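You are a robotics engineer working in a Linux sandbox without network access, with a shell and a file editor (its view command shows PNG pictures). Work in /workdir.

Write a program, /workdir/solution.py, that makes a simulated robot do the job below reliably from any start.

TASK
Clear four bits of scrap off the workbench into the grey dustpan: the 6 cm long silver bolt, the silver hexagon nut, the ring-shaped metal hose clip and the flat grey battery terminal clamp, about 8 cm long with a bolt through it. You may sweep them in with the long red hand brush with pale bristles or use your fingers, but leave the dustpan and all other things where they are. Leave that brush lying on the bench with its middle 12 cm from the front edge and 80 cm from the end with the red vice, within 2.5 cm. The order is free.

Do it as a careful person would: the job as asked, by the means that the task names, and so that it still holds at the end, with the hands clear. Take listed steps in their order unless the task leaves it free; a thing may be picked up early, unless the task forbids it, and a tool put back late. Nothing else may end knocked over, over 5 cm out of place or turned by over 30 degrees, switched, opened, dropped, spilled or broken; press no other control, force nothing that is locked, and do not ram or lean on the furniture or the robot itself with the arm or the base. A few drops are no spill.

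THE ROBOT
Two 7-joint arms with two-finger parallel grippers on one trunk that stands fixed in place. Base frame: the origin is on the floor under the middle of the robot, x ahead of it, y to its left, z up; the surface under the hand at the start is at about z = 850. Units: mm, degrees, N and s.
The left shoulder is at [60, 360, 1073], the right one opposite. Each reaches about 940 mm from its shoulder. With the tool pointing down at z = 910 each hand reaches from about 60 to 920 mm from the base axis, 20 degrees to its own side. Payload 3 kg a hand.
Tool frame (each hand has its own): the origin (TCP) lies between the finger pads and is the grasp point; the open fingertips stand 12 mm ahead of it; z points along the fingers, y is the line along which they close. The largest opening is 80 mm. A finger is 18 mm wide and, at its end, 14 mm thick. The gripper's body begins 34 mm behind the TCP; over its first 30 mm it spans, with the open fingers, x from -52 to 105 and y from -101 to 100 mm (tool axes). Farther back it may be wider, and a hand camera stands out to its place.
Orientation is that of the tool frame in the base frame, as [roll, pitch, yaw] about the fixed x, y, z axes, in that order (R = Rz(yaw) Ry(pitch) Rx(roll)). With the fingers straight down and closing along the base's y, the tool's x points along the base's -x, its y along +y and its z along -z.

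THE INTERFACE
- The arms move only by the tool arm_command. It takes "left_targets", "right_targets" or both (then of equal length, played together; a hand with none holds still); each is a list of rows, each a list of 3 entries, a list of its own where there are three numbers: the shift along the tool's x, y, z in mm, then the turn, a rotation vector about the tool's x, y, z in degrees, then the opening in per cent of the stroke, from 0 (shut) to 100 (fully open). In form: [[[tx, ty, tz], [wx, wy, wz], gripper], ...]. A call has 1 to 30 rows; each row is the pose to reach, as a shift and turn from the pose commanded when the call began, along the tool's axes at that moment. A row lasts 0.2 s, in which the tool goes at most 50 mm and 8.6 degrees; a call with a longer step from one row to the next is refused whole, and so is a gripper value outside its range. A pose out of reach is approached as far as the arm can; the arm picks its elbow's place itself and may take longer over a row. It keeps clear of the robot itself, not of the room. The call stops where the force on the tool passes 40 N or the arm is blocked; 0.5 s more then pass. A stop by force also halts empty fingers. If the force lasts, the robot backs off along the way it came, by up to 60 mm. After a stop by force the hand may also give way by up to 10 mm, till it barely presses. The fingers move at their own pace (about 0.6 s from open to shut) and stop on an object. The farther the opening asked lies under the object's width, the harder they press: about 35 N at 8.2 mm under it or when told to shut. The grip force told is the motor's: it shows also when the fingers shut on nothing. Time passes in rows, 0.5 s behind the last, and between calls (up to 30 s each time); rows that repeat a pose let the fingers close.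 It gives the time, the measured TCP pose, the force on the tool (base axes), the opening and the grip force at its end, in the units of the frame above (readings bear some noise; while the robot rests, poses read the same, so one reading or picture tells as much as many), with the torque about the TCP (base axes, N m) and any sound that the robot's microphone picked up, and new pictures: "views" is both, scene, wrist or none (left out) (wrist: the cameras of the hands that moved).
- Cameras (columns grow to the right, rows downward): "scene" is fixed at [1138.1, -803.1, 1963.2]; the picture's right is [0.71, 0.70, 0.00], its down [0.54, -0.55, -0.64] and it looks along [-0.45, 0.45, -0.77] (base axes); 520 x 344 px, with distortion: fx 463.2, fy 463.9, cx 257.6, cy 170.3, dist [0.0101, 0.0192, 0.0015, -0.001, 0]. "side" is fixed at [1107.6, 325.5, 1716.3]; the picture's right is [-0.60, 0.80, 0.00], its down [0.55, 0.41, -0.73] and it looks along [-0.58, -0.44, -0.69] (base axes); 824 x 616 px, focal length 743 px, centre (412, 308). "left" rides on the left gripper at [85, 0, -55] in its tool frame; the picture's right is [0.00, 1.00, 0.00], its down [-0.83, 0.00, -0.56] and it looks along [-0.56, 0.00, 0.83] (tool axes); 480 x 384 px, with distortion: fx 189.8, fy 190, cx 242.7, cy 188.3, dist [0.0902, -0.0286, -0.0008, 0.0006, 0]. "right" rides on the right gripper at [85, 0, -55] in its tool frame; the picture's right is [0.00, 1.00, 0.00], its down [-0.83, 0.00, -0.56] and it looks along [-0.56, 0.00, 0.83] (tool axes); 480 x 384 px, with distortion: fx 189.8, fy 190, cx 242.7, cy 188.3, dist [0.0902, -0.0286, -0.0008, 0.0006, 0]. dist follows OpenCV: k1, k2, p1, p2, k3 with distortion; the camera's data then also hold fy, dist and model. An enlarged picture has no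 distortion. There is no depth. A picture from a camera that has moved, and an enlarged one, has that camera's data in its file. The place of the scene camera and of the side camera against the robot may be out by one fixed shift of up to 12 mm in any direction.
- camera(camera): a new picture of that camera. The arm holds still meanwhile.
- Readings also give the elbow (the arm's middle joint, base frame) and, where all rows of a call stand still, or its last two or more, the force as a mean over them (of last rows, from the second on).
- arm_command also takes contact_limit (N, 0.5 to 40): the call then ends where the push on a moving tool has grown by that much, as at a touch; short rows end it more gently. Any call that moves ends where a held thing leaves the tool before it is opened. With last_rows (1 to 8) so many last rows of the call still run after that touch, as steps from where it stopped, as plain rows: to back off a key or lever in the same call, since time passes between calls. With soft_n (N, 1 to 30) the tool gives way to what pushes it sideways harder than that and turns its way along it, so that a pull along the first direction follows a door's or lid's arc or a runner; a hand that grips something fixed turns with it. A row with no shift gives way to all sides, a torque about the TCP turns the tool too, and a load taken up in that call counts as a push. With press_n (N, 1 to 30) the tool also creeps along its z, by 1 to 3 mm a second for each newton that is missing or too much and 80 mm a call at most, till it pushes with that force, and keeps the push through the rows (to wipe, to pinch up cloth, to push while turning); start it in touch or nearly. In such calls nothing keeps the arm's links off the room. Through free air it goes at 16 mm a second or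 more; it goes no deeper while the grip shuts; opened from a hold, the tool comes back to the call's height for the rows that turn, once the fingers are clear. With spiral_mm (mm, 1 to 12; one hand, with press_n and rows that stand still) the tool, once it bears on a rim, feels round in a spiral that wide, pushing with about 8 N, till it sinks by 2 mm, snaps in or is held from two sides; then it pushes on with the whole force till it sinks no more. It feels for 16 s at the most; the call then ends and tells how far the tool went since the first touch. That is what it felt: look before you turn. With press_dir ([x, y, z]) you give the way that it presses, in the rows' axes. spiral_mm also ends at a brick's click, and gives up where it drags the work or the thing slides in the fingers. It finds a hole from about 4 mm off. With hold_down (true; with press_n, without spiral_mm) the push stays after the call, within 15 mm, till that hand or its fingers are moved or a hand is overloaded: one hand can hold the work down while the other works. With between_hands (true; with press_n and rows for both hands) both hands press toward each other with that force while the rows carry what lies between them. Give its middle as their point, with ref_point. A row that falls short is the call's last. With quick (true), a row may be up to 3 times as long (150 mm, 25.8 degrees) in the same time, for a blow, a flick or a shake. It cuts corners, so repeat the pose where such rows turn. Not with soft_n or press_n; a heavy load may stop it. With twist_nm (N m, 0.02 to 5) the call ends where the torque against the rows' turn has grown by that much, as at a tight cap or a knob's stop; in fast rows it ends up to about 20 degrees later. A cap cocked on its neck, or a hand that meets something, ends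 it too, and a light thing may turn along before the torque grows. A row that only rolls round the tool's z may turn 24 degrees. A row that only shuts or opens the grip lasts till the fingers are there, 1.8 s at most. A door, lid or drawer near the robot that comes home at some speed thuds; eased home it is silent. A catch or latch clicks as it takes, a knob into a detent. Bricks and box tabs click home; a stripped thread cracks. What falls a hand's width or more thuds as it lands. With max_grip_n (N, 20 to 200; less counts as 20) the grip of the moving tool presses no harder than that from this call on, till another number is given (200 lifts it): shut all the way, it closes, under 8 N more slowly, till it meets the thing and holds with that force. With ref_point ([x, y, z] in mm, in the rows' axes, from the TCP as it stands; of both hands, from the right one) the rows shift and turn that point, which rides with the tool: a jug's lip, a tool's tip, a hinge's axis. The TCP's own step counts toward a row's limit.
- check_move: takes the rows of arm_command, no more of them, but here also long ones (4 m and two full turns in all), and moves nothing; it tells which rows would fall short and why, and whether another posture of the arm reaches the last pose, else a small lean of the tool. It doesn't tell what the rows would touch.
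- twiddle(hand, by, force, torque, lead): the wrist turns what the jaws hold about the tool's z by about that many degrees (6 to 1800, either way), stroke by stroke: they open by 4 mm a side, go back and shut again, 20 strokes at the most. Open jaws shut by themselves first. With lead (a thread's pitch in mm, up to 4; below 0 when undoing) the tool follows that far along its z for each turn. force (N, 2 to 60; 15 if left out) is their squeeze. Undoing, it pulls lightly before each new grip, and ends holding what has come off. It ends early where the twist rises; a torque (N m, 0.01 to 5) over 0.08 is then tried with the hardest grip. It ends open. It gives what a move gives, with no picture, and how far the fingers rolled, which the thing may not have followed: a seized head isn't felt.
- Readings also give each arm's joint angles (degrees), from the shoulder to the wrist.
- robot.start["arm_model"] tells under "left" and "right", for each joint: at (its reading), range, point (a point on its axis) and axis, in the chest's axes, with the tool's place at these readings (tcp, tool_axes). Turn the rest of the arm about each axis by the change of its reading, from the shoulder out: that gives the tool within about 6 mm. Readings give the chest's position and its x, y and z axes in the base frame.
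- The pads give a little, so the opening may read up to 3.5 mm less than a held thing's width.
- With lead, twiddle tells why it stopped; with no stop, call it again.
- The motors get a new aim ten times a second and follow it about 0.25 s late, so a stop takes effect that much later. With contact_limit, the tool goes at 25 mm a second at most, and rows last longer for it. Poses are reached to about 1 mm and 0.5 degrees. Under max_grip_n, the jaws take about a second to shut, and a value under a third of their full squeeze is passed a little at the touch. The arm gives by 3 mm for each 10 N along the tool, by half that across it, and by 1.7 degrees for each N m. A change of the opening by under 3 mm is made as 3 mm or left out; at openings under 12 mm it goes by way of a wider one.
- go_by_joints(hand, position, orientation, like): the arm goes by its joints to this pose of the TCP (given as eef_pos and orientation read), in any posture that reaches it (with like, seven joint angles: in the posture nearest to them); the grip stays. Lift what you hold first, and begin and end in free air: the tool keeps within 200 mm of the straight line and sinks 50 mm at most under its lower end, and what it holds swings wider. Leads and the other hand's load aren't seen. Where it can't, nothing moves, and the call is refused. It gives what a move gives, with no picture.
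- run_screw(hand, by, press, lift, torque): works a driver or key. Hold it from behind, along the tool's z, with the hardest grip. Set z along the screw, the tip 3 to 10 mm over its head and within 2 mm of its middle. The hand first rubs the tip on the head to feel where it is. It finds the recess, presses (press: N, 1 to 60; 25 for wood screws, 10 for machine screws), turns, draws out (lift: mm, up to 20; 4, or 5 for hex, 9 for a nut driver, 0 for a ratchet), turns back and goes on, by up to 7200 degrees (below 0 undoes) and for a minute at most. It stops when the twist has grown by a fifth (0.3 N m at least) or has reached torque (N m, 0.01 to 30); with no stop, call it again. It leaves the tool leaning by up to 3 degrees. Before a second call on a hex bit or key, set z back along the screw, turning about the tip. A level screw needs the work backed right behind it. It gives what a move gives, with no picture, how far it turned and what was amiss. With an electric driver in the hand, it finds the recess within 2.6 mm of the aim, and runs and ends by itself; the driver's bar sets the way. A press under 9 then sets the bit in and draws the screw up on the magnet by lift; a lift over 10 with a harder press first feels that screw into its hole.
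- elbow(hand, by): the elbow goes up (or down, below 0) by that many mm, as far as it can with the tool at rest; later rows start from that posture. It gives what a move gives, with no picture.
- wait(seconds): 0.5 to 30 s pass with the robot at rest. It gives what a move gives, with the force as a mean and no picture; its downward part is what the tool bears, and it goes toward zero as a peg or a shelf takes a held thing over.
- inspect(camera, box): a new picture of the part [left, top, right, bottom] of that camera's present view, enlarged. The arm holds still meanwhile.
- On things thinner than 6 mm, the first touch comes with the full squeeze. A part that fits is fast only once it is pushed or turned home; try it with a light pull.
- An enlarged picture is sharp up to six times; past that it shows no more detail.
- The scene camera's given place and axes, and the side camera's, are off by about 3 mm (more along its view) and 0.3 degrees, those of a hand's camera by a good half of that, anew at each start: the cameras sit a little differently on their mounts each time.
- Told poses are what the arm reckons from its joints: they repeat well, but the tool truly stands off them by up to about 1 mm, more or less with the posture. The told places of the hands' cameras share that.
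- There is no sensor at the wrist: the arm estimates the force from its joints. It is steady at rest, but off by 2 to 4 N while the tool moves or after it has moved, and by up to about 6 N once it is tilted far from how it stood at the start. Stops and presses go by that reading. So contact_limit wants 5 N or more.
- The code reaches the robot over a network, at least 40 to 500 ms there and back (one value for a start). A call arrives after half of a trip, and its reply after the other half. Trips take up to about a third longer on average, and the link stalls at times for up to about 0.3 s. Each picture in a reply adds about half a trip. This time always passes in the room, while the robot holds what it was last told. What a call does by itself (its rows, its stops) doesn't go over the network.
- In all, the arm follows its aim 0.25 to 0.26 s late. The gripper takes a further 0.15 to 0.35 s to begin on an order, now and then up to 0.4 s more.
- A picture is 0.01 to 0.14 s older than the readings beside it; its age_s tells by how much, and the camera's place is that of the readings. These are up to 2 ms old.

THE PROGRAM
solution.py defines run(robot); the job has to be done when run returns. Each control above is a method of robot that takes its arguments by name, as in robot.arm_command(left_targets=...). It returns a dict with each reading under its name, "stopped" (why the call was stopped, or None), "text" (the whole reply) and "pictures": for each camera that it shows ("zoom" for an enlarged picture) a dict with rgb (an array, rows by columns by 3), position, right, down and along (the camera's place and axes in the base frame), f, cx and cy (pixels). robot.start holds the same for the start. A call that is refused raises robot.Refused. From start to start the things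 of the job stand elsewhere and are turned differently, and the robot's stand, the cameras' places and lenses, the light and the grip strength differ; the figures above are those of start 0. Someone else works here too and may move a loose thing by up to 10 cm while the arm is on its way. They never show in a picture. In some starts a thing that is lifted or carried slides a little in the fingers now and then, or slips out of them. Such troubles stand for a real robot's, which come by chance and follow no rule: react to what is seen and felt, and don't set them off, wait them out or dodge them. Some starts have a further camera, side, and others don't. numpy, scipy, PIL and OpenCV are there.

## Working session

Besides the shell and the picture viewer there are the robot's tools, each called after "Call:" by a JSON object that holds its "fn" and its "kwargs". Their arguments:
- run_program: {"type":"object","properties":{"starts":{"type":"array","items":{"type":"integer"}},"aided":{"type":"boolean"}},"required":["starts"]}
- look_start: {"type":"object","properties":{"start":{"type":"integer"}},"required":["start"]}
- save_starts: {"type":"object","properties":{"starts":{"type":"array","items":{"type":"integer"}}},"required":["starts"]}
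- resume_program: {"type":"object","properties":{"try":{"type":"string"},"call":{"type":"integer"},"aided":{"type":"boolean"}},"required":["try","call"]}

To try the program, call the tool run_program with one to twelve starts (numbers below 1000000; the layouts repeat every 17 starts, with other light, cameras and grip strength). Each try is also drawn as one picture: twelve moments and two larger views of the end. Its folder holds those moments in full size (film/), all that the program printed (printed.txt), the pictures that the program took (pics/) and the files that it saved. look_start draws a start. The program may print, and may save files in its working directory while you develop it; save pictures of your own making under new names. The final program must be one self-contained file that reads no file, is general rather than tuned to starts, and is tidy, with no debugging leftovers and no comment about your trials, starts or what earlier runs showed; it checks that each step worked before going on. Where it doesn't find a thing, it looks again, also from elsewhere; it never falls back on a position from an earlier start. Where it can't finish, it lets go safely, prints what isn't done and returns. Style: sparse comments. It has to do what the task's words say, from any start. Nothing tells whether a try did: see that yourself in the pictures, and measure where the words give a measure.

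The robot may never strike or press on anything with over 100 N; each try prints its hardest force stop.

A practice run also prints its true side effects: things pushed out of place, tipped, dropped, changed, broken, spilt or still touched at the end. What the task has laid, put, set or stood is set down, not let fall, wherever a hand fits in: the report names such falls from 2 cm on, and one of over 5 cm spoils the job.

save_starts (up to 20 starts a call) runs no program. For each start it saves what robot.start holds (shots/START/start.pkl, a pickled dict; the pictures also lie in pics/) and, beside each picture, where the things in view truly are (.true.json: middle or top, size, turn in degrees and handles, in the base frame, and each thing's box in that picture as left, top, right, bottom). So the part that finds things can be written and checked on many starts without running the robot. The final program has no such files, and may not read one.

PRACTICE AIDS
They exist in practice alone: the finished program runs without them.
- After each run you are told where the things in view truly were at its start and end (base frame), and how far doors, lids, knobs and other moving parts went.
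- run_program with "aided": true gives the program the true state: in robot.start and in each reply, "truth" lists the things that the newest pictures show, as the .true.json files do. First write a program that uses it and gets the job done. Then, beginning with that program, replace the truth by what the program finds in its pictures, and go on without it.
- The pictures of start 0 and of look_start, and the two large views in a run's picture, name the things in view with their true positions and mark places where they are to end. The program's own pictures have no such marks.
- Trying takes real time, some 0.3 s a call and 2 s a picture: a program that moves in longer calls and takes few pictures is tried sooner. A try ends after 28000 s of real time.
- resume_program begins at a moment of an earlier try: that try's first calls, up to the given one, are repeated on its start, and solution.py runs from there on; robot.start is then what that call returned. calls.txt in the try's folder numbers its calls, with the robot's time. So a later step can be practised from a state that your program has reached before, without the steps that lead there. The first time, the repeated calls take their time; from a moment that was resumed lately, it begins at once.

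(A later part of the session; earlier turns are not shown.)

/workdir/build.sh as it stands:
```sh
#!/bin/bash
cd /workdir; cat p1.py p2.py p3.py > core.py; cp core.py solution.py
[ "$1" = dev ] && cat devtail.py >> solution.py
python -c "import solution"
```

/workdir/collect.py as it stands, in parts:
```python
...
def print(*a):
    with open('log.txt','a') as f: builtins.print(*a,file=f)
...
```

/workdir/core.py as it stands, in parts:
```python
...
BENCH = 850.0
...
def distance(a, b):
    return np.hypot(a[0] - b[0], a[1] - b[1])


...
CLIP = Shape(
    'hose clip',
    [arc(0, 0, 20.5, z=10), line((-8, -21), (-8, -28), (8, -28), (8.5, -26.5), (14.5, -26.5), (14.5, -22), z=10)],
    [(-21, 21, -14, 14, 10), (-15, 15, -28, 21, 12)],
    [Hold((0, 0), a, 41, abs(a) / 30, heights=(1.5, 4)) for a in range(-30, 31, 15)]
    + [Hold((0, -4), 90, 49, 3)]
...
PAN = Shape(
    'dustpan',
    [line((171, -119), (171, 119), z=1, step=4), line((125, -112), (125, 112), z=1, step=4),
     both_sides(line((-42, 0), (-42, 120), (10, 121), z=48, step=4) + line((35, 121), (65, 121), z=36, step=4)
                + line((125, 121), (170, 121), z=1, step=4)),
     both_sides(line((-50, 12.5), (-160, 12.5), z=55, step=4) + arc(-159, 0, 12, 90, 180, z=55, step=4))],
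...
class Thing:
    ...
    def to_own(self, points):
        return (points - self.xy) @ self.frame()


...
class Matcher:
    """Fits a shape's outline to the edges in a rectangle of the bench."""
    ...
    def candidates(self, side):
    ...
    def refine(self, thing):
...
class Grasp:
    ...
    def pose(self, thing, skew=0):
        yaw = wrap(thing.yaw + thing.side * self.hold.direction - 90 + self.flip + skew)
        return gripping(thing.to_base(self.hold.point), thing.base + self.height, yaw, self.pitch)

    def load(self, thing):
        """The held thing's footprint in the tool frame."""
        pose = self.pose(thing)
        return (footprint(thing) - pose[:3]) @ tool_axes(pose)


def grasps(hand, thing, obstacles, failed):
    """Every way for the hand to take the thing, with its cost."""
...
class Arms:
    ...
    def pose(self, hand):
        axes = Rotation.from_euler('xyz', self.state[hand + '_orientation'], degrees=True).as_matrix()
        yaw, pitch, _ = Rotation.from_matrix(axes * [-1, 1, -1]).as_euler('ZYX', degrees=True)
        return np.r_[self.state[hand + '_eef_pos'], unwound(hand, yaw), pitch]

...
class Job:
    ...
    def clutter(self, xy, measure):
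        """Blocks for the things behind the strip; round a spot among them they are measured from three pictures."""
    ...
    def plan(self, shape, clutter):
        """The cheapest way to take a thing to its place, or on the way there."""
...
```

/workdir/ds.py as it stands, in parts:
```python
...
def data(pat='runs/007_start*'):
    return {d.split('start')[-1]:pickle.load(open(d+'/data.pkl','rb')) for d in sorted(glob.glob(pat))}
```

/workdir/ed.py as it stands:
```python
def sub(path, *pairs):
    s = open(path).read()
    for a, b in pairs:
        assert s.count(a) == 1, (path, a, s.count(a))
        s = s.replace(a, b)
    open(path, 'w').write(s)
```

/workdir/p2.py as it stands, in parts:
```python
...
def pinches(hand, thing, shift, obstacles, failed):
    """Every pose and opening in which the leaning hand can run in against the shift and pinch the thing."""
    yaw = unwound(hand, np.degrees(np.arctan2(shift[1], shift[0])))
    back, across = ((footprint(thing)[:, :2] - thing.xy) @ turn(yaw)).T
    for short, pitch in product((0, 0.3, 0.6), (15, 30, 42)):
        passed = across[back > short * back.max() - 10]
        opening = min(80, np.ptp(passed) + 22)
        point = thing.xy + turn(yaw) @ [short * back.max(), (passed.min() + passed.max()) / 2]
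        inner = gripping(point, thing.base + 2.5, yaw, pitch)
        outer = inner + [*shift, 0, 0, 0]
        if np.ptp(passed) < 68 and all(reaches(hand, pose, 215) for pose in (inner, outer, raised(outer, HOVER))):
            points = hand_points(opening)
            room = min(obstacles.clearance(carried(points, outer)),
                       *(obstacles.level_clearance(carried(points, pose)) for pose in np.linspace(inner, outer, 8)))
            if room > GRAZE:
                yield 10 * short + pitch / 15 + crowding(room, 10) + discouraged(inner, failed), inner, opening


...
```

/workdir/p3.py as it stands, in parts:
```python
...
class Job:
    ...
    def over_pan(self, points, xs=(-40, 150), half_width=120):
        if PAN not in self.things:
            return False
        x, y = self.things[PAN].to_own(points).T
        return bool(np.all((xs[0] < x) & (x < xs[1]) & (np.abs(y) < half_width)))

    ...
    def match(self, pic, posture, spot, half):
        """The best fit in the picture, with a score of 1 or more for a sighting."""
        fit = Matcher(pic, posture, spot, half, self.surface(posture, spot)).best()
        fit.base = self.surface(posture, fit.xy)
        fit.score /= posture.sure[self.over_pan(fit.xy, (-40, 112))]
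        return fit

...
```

```bash
cd /workdir && grep -n "PULL" -B12 -A32 runs/044_start21/log.txt | head -90; grep -n "look 5[2-4] \|look 14[67] " runs/044_start12/log.txt
```

```text
155-  look 34 [558, -217] 390 [dustpan 1.25 [558, -218] -90 e6.0]
156- find ['battery terminal clamp']
157-    353.8 r 6  [728, -263, 1114] [-180, -15, 180] w 80.0 0.1 F [-0.5, -1.1, 1.8]  
158-  look 35 [660, -262] 340 clamp 0.73
159-    357.0 r 4  [740, -249, 1126] [180, -7, -180] w 80.0 0.2 F [-0.5, 0.0, 1.8]  
160-  look 36 [712, -240] 340 clamp 0.65
161-    360.6 r 5  [660, -240, 1115] [-180, -15, 180] w 80.0 0.1 F [-0.6, -0.5, 0.7]  
162-  look 37 [592, -240] 340 [clamp 1.49 [566, -294] -159 e4.5] [bolt 0.42 [569, -171] 5 e69.4 MISS]
163- find ['hose clip']
164-    368.3 r 6  [566, -130, 1115] [180, -15, -180] w 80.0 0.1 F [0.5, 0.6, 1.5]  
165-  look 38 [499, -130] 340 [clip 1.32 [499, -129] -34 e3.7] [nut 1.21 [482, -203] 13 e4.5]
166-SLIDE hose clip pan [-89.0, -59.0]
167:PULL right [485.0, -124.0, 867.0, 150.0, 42.0] [-26.0, 15.0] 71
168-    382.1 r 24  [459, -110, 990] [180, -42, -30] w 71.2 0.0 F [-1.5, -2.3, 1.6]  
169-    383.1 r 1  [460, -110, 965] [-180, -42, -30] w 71.2 0.1 F [-1.9, -1.7, 0.8]  
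170-    387.8 r 20 g [460, -109, 867] [-180, -42, -30] w 71.2 0.1 F [-0.6, -0.5, 1.9]  
171-      TRUTH bolt [537.0, -232.0, 843.0, -84.0, 875.0] -> [541.0, -239.0, 843.0, -83.0, 875.0] tilt 120
172-      TRUTH nut [483.0, -198.0, 853.0, 130.0, 861.0] -> [487.0, -206.0, 853.0, 131.0, 861.0] tilt 0
173-      TRUTH battery terminal clamp [567.0, -290.0, 854.0, -160.0, 867.0] -> [572.0, -297.0, 854.0, -159.0, 867.0] tilt 0
174-      TRUTH dustpan [560.0, -212.0, 850.0, -90.0, 914.0] -> [564.0, -219.0, 850.0, -89.0, 914.0] tilt 0
175-    390.0 r 7 g [486, -125, 868] [180, -42, -30] w 71.2 0.0 F [-3.8, -1.7, 2.8]  
176-      TRUTH hose clip [500.0, -126.0, 850.0, -34.0, 862.0] -> [525.0, -137.0, 850.0, 0.0, 862.0] tilt 0
177-    392.2 r 3  [485, -125, 868] [180, -42, -30] w 0.0 34.8 F [-3.4, -2.1, 2.9]  
178-    394.3 r 7 g [460, -110, 868] [-180, -42, -30] w 0.0 34.7 F [-2.5, -1.1, 0.7]  
179-    396.4 r 3  [460, -110, 867] [-180, -42, -30] w 71.6 0.1 F [-2.5, -1.1, 0.7]  
180-    397.4 r 1  [459, -109, 867] [-180, -42, -30] w 71.6 0.0 F [-2.7, -2.2, 1.0]  
181-    398.9 r 4  [460, -109, 965] [180, -42, -30] w 71.6 0.0 F [-1.3, -1.3, 0.0]  
182- find ['dustpan']
183-    404.5 r 24  [625, -216, 1166] [-180, -15, 180] w 79.6 0.1 F [-0.8, -0.4, 0.4]  
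184-    405.5 r 1  [626, -218, 1165] [-180, -15, -180] w 79.6 0.0 F [-1.2, -0.6, 1.2]  
185-  look 39 [558, -218] 390 [dustpan 1.24 [562, -224] -89 e5.3]
186- find ['hose clip']
187-    410.3 r 5  [566, -129, 1114] [180, -15, 180] w 79.6 0.1 F [-0.9, 0.4, 2.9]  
188-  look 40 [499, -129] 340 [clip 1.17 [525, -140] -1 e2.9] [nut 1.19 [486, -211] 13 e4.9]
189-    413.2 r 5  [593, -140, 1025] [180, -15, 180] w 79.6 0.1 F [-0.5, -0.2, 2.1]  
190-  look 41 [525, -140] 250 [clip 1.25 [525, -140] -1 e2.8]
191- find ['hose clip']
192-    419.6 r 5  [592, -140, 1115] [180, -15, -180] w 79.6 0.1 F [-1.7, -1.5, 1.5]  
193-  look 42 [525, -140] 340 [clip 1.26 [524, -140] -1 e3.1] [nut 1.21 [485, -210] 12 e4.6]
194-SLIDE hose clip pan [-85.0, -36.0]
195-NOSLIDE
196- find ['dustpan']
197-    429.8 r 5  [630, -225, 1165] [180, -15, -180] w 79.6 0.2 F [-1.2, -0.7, 2.2]  
198-  look 43 [562, -224] 390 [dustpan 1.23 [562, -224] -89 e5.2]
199- find ['hose clip']
197:  look 52 [568, -312] 340 [clip 0.91 [569, -313] -129F e1.5 MISS] [nut 1.17 [555, -264] 26 e2.5]
199:  look 53 [569, -313] 250 [clip 0.98 [570, -313] 51 e2.4 MISS]
201:  look 54 [521, -240] 340 [clip 0.75 [571, -314] 52 e3.6 MISS] [nut 1.22 [556, -263] 26 e1.9]
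427:  look 146 [568, -312] 340 [clip 0.94 [569, -313] 51 e1.5 MISS]
429:  look 147 [569, -313] 250 [clip 1.00 [569, -313] 51 e1.6 MISS]
```

```bash
cd /workdir && python - <<'E'
import pickle, numpy as np, cv2
d=pickle.load(open('runs/044_start12/data.pkl','rb'))
ims=[d['pics'][i]['rgb'] for i in (52,53,146,147)]
print([i.shape for i in ims])
ims=[cv2.resize(np.asarray(i),(500,400)) for i in ims]
cv2.imwrite('/tmp/a.png',cv2.cvtColor(np.vstack([np.hstack(ims[:2]),np.hstack(ims[2:])]),cv2.COLOR_RGB2BGR))
E
```

```text
[(384, 480, 3), (384, 480, 3), (384, 480, 3), (384, 480, 3)]
```

View /tmp/a.png

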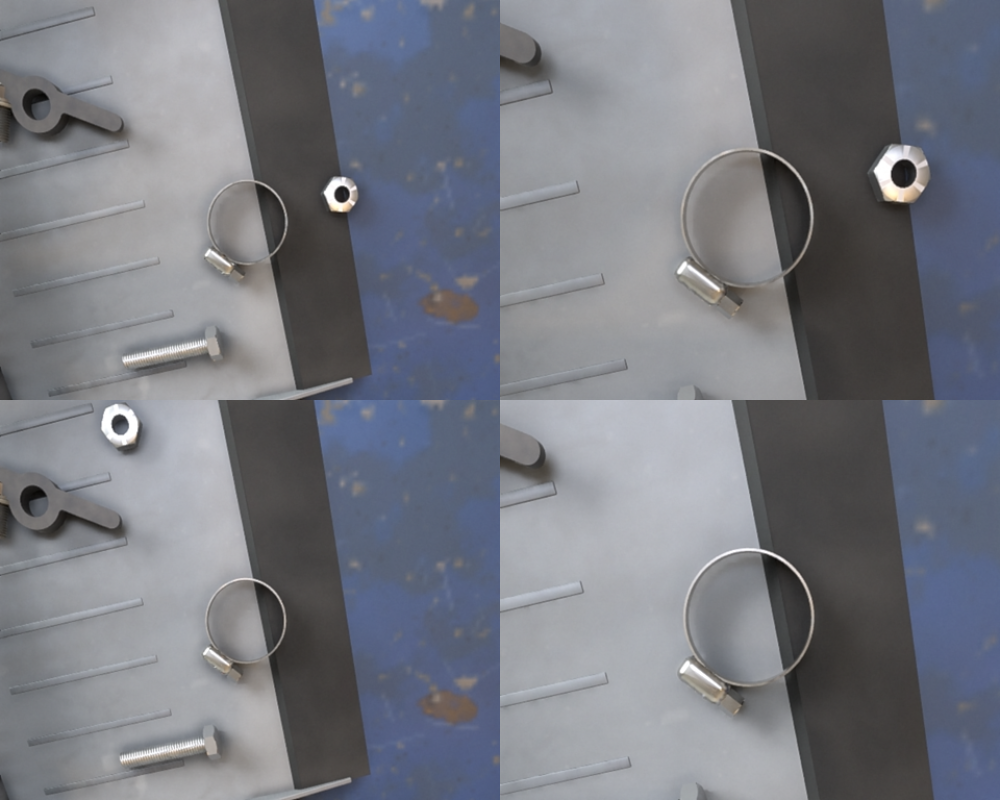

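```bash
cd /workdir && ./build.sh && cat > lipchk.py <<'E'
import pickle, glob, numpy as np, sys
from multiprocessing import Pool
from core import *
def one(path):
    out=[]
    try: d=pickle.load(open(path,'rb'))
    except Exception as e: return out
    n=0
    for p in d['pics']:
        if 'shapes' not in p or p['shapes'][0] in ('dustpan','brush') or 'dustpan' not in p['truth']: continue
        t=p['truth']['dustpan']; pan=Thing(PAN,t[:2],t[3])
        own=pan.to_own(np.array(p['spot'],float))
        if not (60<own[0]<190 and abs(own[1])<130): continue
        c=p['truth'].get('hose clip')
        if c is None: continue
        n+=1
        if n>5: break
        m=Matcher(p,CLIP,p['spot'],p['half'],BENCH+3.5)
        for side in (1,-1):
            for th in m.candidates(side):
                o=pan.to_own(th.xy)
                if 108<o[0]<150 and abs(o[1])<125:
                    f=m.refine(th); out.append((f.score,distance(f.xy,c),*pan.to_own(f.xy),path))
    return out
if __name__=='__main__':
    paths=sorted(glob.glob('runs/0[34]*/data.pkl'))[-70:]
    with Pool(4) as P: r=sum(P.map(one,paths),[])
    f=sorted([x for x in r if x[1]>14],reverse=True); t=sorted([x for x in r if x[1]<6])
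    print(len(f),len(t))
    for x in f[:10]: print('false',np.round(x[:4],2),x[4])
    for x in t[-12:]: print('true',np.round(x[:4],2),x[4])
E
nproc; time python lipchk.py; grep -h -A9 "SLIDE hose clip" runs/0[34]*/log.txt | grep -E "SLIDE|PULL|TRUTH hose| w [0-9.]+ [34][0-9]\." | head -70
```

```text
2
242 2
false [  0.4  108.09 149.18  73.96] runs/044_start8/data.pkl
false [  0.38 108.19 149.12  74.05] runs/044_start8/data.pkl
false [ 3.6000e-01  5.2142e+02  1.1043e+02 -9.5200e+01] runs/040_start3/data.pkl
false [  0.36  87.42 148.42  97.84] runs/039_start3406/data.pkl
false [  0.36  47.11 108.97 -20.45] runs/041_start16/data.pkl
false [3.6000e-01 6.0376e+02 1.4826e+02 9.8000e+01] runs/041_start16/data.pkl
false [3.5000e-01 5.9144e+02 1.4774e+02 9.7830e+01] runs/041_start20/data.pkl
false [ 3.5000e-01  5.3158e+02  1.0820e+02 -9.4400e+01] runs/041_start16/data.pkl
false [  0.34  53.92 110.96 -94.02] runs/041_start9/data.pkl
false [ 3.4000e-01  5.1508e+02  1.1180e+02 -9.3560e+01] runs/041_start9/data.pkl
true [  0.5    1.74 116.04 -22.7 ] runs/044_start12/data.pkl
true [  0.54   1.52 116.22 -22.56] runs/044_start12/data.pkl
SLIDE hose clip pan [-159.0, -6.0]
PULL right [473.0, -175.0, 867.0, 152.0, 42.0] [-62.0, 33.0] 69
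      TRUTH hose clip [478.0, -181.0, 850.0, 81.0, 862.0] -> [480.0, -179.0, 850.0, 78.0, 863.0] tilt 0
      TRUTH hose clip [480.0, -179.0, 850.0, 78.0, 863.0] -> [419.0, -147.0, 850.0, 78.0, 863.0] tilt 0
SLIDE hose clip pan [-162.0, 10.0]
PULL right [523.0, -95.0, 867.0, 88.0, 42.0] [2.0, 70.0] 75
    537.7 r 3  [523, -95, 867] [-180, -42, -92] w 49.8 44.4 F [-2.3, -0.8, -1.0]  X ['stops so far: 1, the hardest at 40 N']
      TRUTH hose clip [527.0, -102.0, 850.0, -74.0, 862.0] -> [528.0, -33.0, 851.0, -74.0, 864.0] tilt 0
    541.3 r 14 g [524, -26, 868] [180, -42, -91] w 49.8 43.9 F [-2.0, -0.5, -0.5]  X ['stops so far: 1, the hardest at 40 N']
SLIDE hose clip pan [-166.0, -4.0]
PULL right [557.0, -145.0, 867.0, 90.0, 42.0] [0.0, 70.0] 64
      TRUTH hose clip [557.0, -152.0, 851.0, 2.0, 863.0] -> [557.0, -84.0, 850.0, 2.0, 863.0] tilt 1
SLIDE hose clip pan [-170.0, 0.0]
PULL right [508.0, -273.0, 867.0, 100.0, 42.0] [-13.0, 69.0] 78
    319.8 r 3  [509, -274, 867] [-180, -42, -79] w 49.9 37.9 F [-1.8, 1.7, 1.3]  
      TRUTH hose clip [506.0, -277.0, 850.0, 120.0, 864.0] -> [492.0, -208.0, 850.0, 120.0, 863.0] tilt 2
    323.6 r 15 g [496, -204, 867] [180, -42, -80] w 49.9 37.3 F [-1.2, 1.3, -0.8]  
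SLIDE hose clip pan [-153.0, -10.0]
PULL right [527.0, -208.0, 867.0, 175.0, 42.0] [-70.0, 6.0] 78
      TRUTH hose clip [527.0, -205.0, 850.0, -49.0, 862.0] -> [527.0, -208.0, 850.0, -50.0, 863.0] tilt 1
    512.7 r 3  [527, -208, 868] [180, -42, -4] w 40.5 35.1 F [-0.9, 0.2, -0.5]  
      TRUTH hose clip [527.0, -208.0, 850.0, -50.0, 863.0] -> [457.0, -202.0, 850.0, -50.0, 863.0] tilt 1
    516.2 r 14 g [458, -203, 868] [-180, -42, -4] w 40.5 35.0 F [2.6, 0.0, 1.5]  
SLIDE hose clip pan [-161.0, -11.0]
PULL right [549.0, -103.0, 867.0, 180.0, 42.0] [-70.0, 0.0] 65
    560.6 r 3  [548, -103, 867] [180, -42, 0] w 40.6 43.2 F [-0.6, -0.6, 0.9]  
      TRUTH hose clip [549.0, -103.0, 850.0, -85.0, 863.0] -> [480.0, -103.0, 850.0, -85.0, 863.0] tilt 1
    564.1 r 14 g [479, -103, 868] [-180, -42, 0] w 40.6 43.1 F [-0.4, 0.4, 2.1]  
SLIDE hose clip pan [-165.0, -21.0]
PULL right [488.0, -99.0, 867.0, 150.0, 42.0] [-61.0, 35.0] 79
      TRUTH hose clip [488.0, -97.0, 850.0, -57.0, 862.0] -> [484.0, -98.0, 848.0, -73.0, 867.0] tilt 7
    522.0 r 3  [488, -100, 868] [180, -42, -30] w 39.6 37.9 F [-0.5, 0.8, -0.3]  
      TRUTH hose clip [484.0, -98.0, 848.0, -73.0, 867.0] -> [424.0, -62.0, 849.0, -73.0, 866.0] tilt 5
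    525.7 r 15 g [427, -64, 867] [-180, -42, -30] w 39.6 37.8 F [-0.6, 0.5, -0.7]  
SLIDE hose clip pan [-156.0, -4.0]
PULL right [555.0, -61.0, 867.0, 177.0, 42.0] [-70.0, 4.0] 66
      TRUTH hose clip [563.0, -62.0, 850.0, 98.0, 862.0] -> [565.0, -61.0, 851.0, 105.0, 863.0] tilt 0
      TRUTH hose clip [565.0, -61.0, 851.0, 105.0, 863.0] -> [495.0, -57.0, 851.0, 105.0, 863.0] tilt 0
SLIDE hose clip pan [-159.0, 0.0]
PULL right [561.0, -141.0, 867.0, 11.0, 42.0] [69.0, 14.0] 66
      TRUTH hose clip [551.0, -144.0, 850.0, 119.0, 863.0] -> [619.0, -130.0, 850.0, 118.0, 863.0] tilt 1
SLIDE hose clip pan [-89.0, -59.0]
PULL right [485.0, -124.0, 867.0, 150.0, 42.0] [-26.0, 15.0] 71
SLIDE hose clip pan [-85.0, -36.0]
NOSLIDE
SLIDE hose clip pan [-85.0, -36.0]
NOSLIDE
SLIDE hose clip pan [-84.0, -36.0]
NOSLIDE
SLIDE hose clip pan [-84.0, -36.0]
NOSLIDE
SLIDE hose clip pan [-85.0, -36.0]
NOSLIDE
real	0m31.247s
user	0m53.284s
sys	0m6.479s
```

```bash
cd /workdir && cat > /tmp/t.py <<'E'
import sys; sys.path.insert(0,'/workdir')
from core import *
class R: start={}
for xy,yaw in (((499,-129),-34),((525,-140),-1)):
    j=Job(R()); j.front=412; j.missing=set()
    j.things={PAN:Thing(PAN,np.array([558.,-218]) if yaw==-34 else np.array([562.,-224]),-90),CLIP:Thing(CLIP,np.array(xy,float),yaw)}
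    p=j.plan(CLIP,j.clutter(np.array(xy),False))
    print(p.cost,p.grasp,p.grasp.pose(p.thing).round())
    gs=sorted(grasps('right',p.thing,p.obstacles,[]),key=lambda g:-g[1].room)[:3]
    for c,g in gs: print('  ',round(c,1),g.room,g.hold.point,g.hold.width,g.pitch,g.height,g.pose(p.thing).round())
E
python /tmp/t.py; cat cover.py; cat cmap.py
```

```text
35.694901203290264 Grasp(hand='right', hold=Hold(point=array([-16.88749537,   9.75      ]), direction=150, width=3, cost=7, skews=(0,), heights=(1.5, 5.5), lean=0), flip=0, pitch=0, height=5.5, skew=0, room=np.float64(-2.4180943430129638)) [ 490. -111.  868.   26.    0.]
   31.8 -2.4180943430129638 [-16.88749537   9.75      ] 3 0 5.5 [ 490. -111.  868.   26.    0.]
   37.0 -3.490386767623499 [-5.04697138 18.83555361] 3 -15 5.5 [ 505. -111.  869.  -19.  -15.]
   33.3 -3.5 [-16.88749537   9.75      ] 3 0 1.5 [ 490. -111.  864.   26.    0.]
41.32635332725719 Grasp(hand='right', hold=Hold(point=(0, 0), direction=0, width=41, cost=0.0, skews=(0,), heights=(1.5, 4), lean=0), flip=0, pitch=0, height=1.5, skew=0, room=np.float64(-13.502807458345844)) [ 525. -140.  864.  -91.    0.]
   36.9 -3.484934040904843 [-5.04697138 18.83555361] 3 -15 5.5 [ 520. -121.  869.   14.  -15.]
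   38.1 -3.8803473131196142 [1.19403063e-15 1.95000000e+01] 3 -15 5.5 [ 525. -121.  869.   -1.  -15.]
   37.3 -4.205909073275424 [-5.04697138 18.83555361] 3 -15 1.5 [ 520. -121.  865.   14.  -15.]
import os; os.environ['OMP_NUM_THREADS']='1'; os.environ['OPENBLAS_NUM_THREADS']='1'
import sys,time,pickle; from layouts import *
from multiprocessing import Pool
class R: start={}
def setup(s):
    L=layout(s); j=Job(R); j.things=L; j.missing=set(); f=j.front=L[CLAMP].xy[0]-372; j.brush_goal=np.array([f+120,L[CLAMP].xy[1]+428]); return j,L
def cases(n,seed=0):
    rng=np.random.default_rng(seed); out=[]
    while len(out)<n:
        s=int(rng.integers(17)); i=int(rng.integers(3)); j,L=S[s]; sh=SCRAP[i]; t=L[sh]
        t=replace(t,xy=t.xy+turn(rng.uniform(0,360))@[rng.uniform(45,100),0],yaw=t.yaw+rng.uniform(-35,35))
        P=footprint(t)
        if P[:,0].min()<j.front+5 or P[:,0].max()>j.front+STRIP+10: continue
        others=[o for o in L.values() if o.shape is not sh]
        pan=L[PAN]; q=pan.to_own(P[:,:2])
        if ((q[:,0]>-50)&(q[:,0]<175)&(abs(q[:,1])<127)).any(): continue
        if Obstacles([o for o in others if o is not pan],[]).clearance(P)<4: continue
        out.append((s,i,t.xy,t.yaw))
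    return out
S=[setup(s) for s in range(17)]
def one(a):
    s,i,xy,yaw=a; sh=SCRAP[i]; j,L=setup(s); t=L[sh]=replace(L[sh],xy=xy,yaw=yaw); pan=L[PAN]
    # neighbours that could be cleared first do not count
    O=Obstacles([pan],j.clutter(t.xy,False))
    room=max((g.room for h in SHOULDER for c,g in grasps(h,t,O,[])),default=-99)
    kind='ok'
    if room<1:
        kind='graze' if room>GRAZE else 'NONE'
        hand=hand_for(t.xy); t0=time.time()
        W=[(c+m,p,shift,o) for c,shift in sorted(j.shifts(hand,t,O),key=cheapness)[:20] for f in (presses,pinches) for m,p,o in f(hand,t,shift,O,[])]
        if W:
            c,p,shift,o=min(W,key=cheapness); kind='pull' if o else 'slide'
            return kind,s,sh.name,pan.to_own(t.xy).round().tolist(),round(wrap(t.yaw-pan.yaw)),round(room),'c',round(c),'tcp',pan.to_own(p[:2]).round().tolist(),'yaw',round(p[3]),shift.round().tolist(),round(o),round(time.time()-t0)
    return kind,s,sh.name,pan.to_own(t.xy).round().tolist(),round(wrap(t.yaw-pan.yaw)),round(room),round(t.xy[0]-j.front)
if __name__=='__main__':
    t0=time.time(); C=cases(int(sys.argv[1])); Rr=Pool(2).map(one,C,4)
    from collections import Counter; print(Counter(r[0] for r in Rr),time.time()-t0)
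    for r in sorted(Rr):
        if r[0]!='ok': print(r)
from cover import *
def cell(a):
    s,i,xy,yaw=a; pan=S[s][1][PAN]
    return one((s,i,pan.to_base(xy),pan.yaw+yaw))[0]
if __name__=='__main__':
    xs=range(-180,-59,20); ys=(-45,-30,-15,0,15,30,45); s=int(sys.argv[1]); P=Pool(2)
    T=[]
    for i,yaw in eval(sys.argv[2]):
        Rr=P.map(cell,[(s,i,(x,y),yaw) for x in xs for y in ys],1)
        T.append([f'{SCRAP[i].name[-4:]}{yaw:<4}']+[''.join({'ok':'.','pull':'p','slide':'s','graze':'g','NONE':'#'}[k] for k in Rr[r*7:r*7+7])+' ' for r in range(len(xs))])
    for row,x in zip(zip(*T),['',*xs]): print(f'{x:>5}','   '.join(row))
```

```bash
cd /workdir && time python cmap.py 4 "[(1,0),(1,90)]" && python - <<'E'
from ed import sub
sub('p3.py',("""        fit.score /= posture.sure[self.over_pan(fit.xy, (-40, 112))]
""","""        # The lip's ridge mimics straight things, so only the clip is trusted on it as on the grey.
        fit.score /= posture.sure[self.over_pan(fit.xy, (-40, 135 if posture is CLIP else 112))]
"""))
sub('p2.py',("""    for short, pitch in product((0, 0.3, 0.6), (15, 30, 42)):
""","""    shorts = (0, 0.3) if thing.shape is CLIP else (0, 0.3, 0.6)  # a ring pinched far from its middle shoots forward
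    for short, pitch in product(shorts, (15, 30, 42)):
"""))
E
./build.sh && python cmap.py 4 "[(1,0),(1,90)]"
```

```text
      clip0      clip90  
 -180 .pppppp    .ppppp. 
 -160 .pppppp    .ppppp. 
 -140 .pppppp    .ppppp. 
 -120 .pp##pp    .pp##p. 
 -100 ppp#ppp    g#####g 
  -80 g#####g    g#####g 
  -60 ######g    ######g 
      clip0      clip90  
 -180 .pppppp    .ppppp. 
 -160 .pppppp    .ppppp. 
 -140 .pp##pp    .pp#pp. 
 -120 .p###pp    .p####. 
 -100 ppp##pp    g#####g 
  -80 g#####g    g#####g 
  -60 ######g    ######g 
real	3m48.391s
user	5m55.842s
sys	1m32.320s
```

```bash
cd /workdir && python - <<'E'
from ed import sub
sub('p2.py',("""    shorts = (0, 0.3) if thing.shape is CLIP else (0, 0.3, 0.6)  # a ring pinched far from its middle shoots forward
    for short, pitch in product(shorts, (15, 30, 42)):
""","""    shortest = 0.4 if thing.shape is CLIP else 0.6  # a ring pinched far from its middle shoots forward
    for short, pitch in product((0, shortest / 2, shortest), (15, 30, 42)):
"""))
E
./build.sh dev && cat exp3.py >> solution.py
```

```text
(no output)
```

Call:
{"fn": "run_program", "kwargs": {"starts": [12,21], "aided": true}}

```text
start 12: the program ran to its end; ended at 605 s after 234 calls; force stops 0; side effects: none; picture: runs/045_start12/film.png
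truly, at the start (base frame, mm): bolt middle [494.0, -65.0, 859.0], turned -144.0 degrees; dustpan top [563.0, -394.0, 855.0], turned 102.0 degrees; nut middle [507.0, 18.0, 854.0], turned -143.0 degrees; hose clip middle [573.0, 46.0, 856.0], turned 26.0 degrees; battery terminal clamp middle [832.0, -358.0, 859.0], turned -98.0 degrees; hand brush middle [679.0, 286.0, 889.0], turned -90.0 degrees; workbench top top [980.0, -120.0, 850.0], turned -90.0 degrees; dustpan middle [571.0, -431.0, 882.0], turned 102.0 degrees; cover bolt middle [770.0, 86.0, 884.0], turned -90.0 degrees; small washer middle [774.0, 210.0, 853.0], turned -90.0 degrees; black card end middle [815.0, 218.0, 853.0], turned to 0.0 degrees (shut 0.0, open 150.0); plastic tag middle [781.0, -219.0, 851.0], turned -90.0 degrees; cover bolt middle [859.0, 175.0, 884.0], turned -90.0 degrees; plastic tag middle [780.0, 15.0, 851.0], turned -90.0 degrees; purple battery pack release button middle [873.0, 266.0, 895.0], slid to -0.0 (shut 0.0, open 3.0); cover bolt middle [803.0, -34.0, 884.0], turned -90.0 degrees
truly, at the end (base frame, mm): bolt middle [539.0, -357.0, 863.0], turned -95.0 degrees; dustpan top [563.0, -394.0, 855.0], turned 102.0 degrees; nut middle [509.0, -354.0, 858.0], turned -166.0 degrees; hose clip middle [497.0, -404.0, 860.0], turned -6.0 degrees; battery terminal clamp middle [621.0, -374.0, 862.0], turned -67.0 degrees; hand brush middle [580.0, 65.0, 889.0], turned -90.0 degrees; workbench top top [980.0, -120.0, 850.0], turned -90.0 degrees; dustpan middle [571.0, -431.0, 882.0], turned 102.0 degrees; vice jaw middle [470.0, 760.0, 920.0], slid to 0.0 (shut 0.0, open 80.0); vice screw bar middle [395.0, 760.0, 896.0], turned to 0.0 degrees (shut 0.0, open 200.0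); terminal clamp bolt middle [617.0, -354.0, 862.0], turned to -0.0 degrees (shut 0.0, open 720.0)
truly, parts that move: black card end turns from 0 (shut) to 150 (open) degrees: 0 at the start, 0 to 0 on the way, 0 at the end; purple battery pack release button slides from 0 (shut) to 3 (open) mm: -0 at the start, -0 to -0 on the way, -0 at the end; vice jaw slides from 0 (shut) to 80 (open) mm: 0 at the start, 0 to 0 on the way, 0 at the end; vice screw bar turns from 0 (shut) to 200 (open) degrees: 0 at the start, 0 to 0 on the way, 0 at the end; parts scale tare button slides from 0 (shut) to 2 (open) mm: -0 at the start, -0 to -0 on the way, -0 at the end; round cream release button slides from 0 (shut) to 4 (open) mm: -0 at the start, -0 to -0 on the way, -0 at the end; terminal clamp bolt turns from 0 (shut) to 720 (open) degrees: -0 at the start, -0 to -0 on the way, -0 at the end; spare purple pack release button slides from 0 (shut) to 3 (open) mm: -0 at the start, -0 to -0 on the way, -0 at the end
Done: the scrap is in the dustpan and the brush is at its place.

start 21: the program ran to its end; ended at 1167 s after 563 calls; force stops 0; side effects: none; picture: runs/045_start21/film.png
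truly, at the start (base frame, mm): bolt middle [446.0, 122.0, 859.0], turned -10.0 degrees; dustpan top [560.0, -250.0, 855.0], turned -90.0 degrees; nut middle [584.0, 47.0, 854.0], turned 158.0 degrees; hose clip middle [532.0, 120.0, 856.0], turned 13.0 degrees; battery terminal clamp middle [782.0, -258.0, 859.0], turned -98.0 degrees; hand brush middle [472.0, 347.0, 889.0], turned -90.0 degrees; workbench top top [930.0, -20.0, 850.0], turned -90.0 degrees; cover bolt middle [720.0, 186.0, 884.0], turned -90.0 degrees; dustpan middle [560.0, -212.0, 882.0], turned -90.0 degrees; small washer middle [724.0, 310.0, 853.0], turned -90.0 degrees; cover bolt middle [809.0, 275.0, 884.0], turned -90.0 degrees; round cream release button middle [824.0, -236.0, 900.0], slid to -0.0 (shut 0.0, open 4.0); black card end middle [765.0, 318.0, 853.0], turned to 0.0 degrees (shut 0.0, open 150.0); purple battery pack release button middle [823.0, 366.0, 895.0], slid to -0.0 (shut 0.0, open 3.0); terminal clamp bolt middle [781.0, -238.0, 861.0], turned to -0.0 degrees (shut 0.0, open 720.0); red box flap middle [777.0, -240.0, 851.0], turned -90.0 degrees
truly, at the end (base frame, mm): bolt middle [476.0, -277.0, 863.0], turned -82.0 degrees; dustpan top [545.0, -253.0, 855.0], turned -95.0 degrees; nut middle [629.0, -193.0, 857.0], turned 129.0 degrees; hose clip middle [609.0, -218.0, 878.0], turned -15.0 degrees; battery terminal clamp middle [607.0, -289.0, 860.0], turned -121.0 degrees; hand brush middle [532.0, 169.0, 889.0], turned -90.0 degrees; workbench top top [930.0, -20.0, 850.0], turned -90.0 degrees; spare purple pack release button middle [753.0, -502.0, 892.0], slid to -0.0 (shut 0.0, open 3.0); parts scale tare button middle [739.0, 570.0, 869.0], slid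 to -0.0 (shut 0.0, open 2.0)
truly, parts that move: round cream release button slides from 0 (shut) to 4 (open) mm: -0 at the start, -0 to -0 on the way, -0 at the end; black card end turns from 0 (shut) to 150 (open) degrees: 0 at the start, 0 to 0 on the way, 0 at the end; purple battery pack release button slides from 0 (shut) to 3 (open) mm: -0 at the start, -0 to -0 on the way, -0 at the end; terminal clamp bolt turns from 0 (shut) to 720 (open) degrees: -0 at the start, -0 to -0 on the way, 0 at the end; parts scale tare button slides from 0 (shut) to 2 (open) mm: -0 at the start, -0 to -0 on the way, -0 at the end; vice jaw slides from 0 (shut) to 80 (open) mm: 0 at the start, 0 to 0 on the way, 0 at the end; vice screw bar turns from 0 (shut) to 200 (open) degrees: 0 at the start, 0 to 0 on the way, 0 at the end; spare purple pack release button slides from 0 (shut) to 3 (open) mm: -0 at the start, -0 to -0 on the way, -0 at the end
Not done: the hose clip was not found
```

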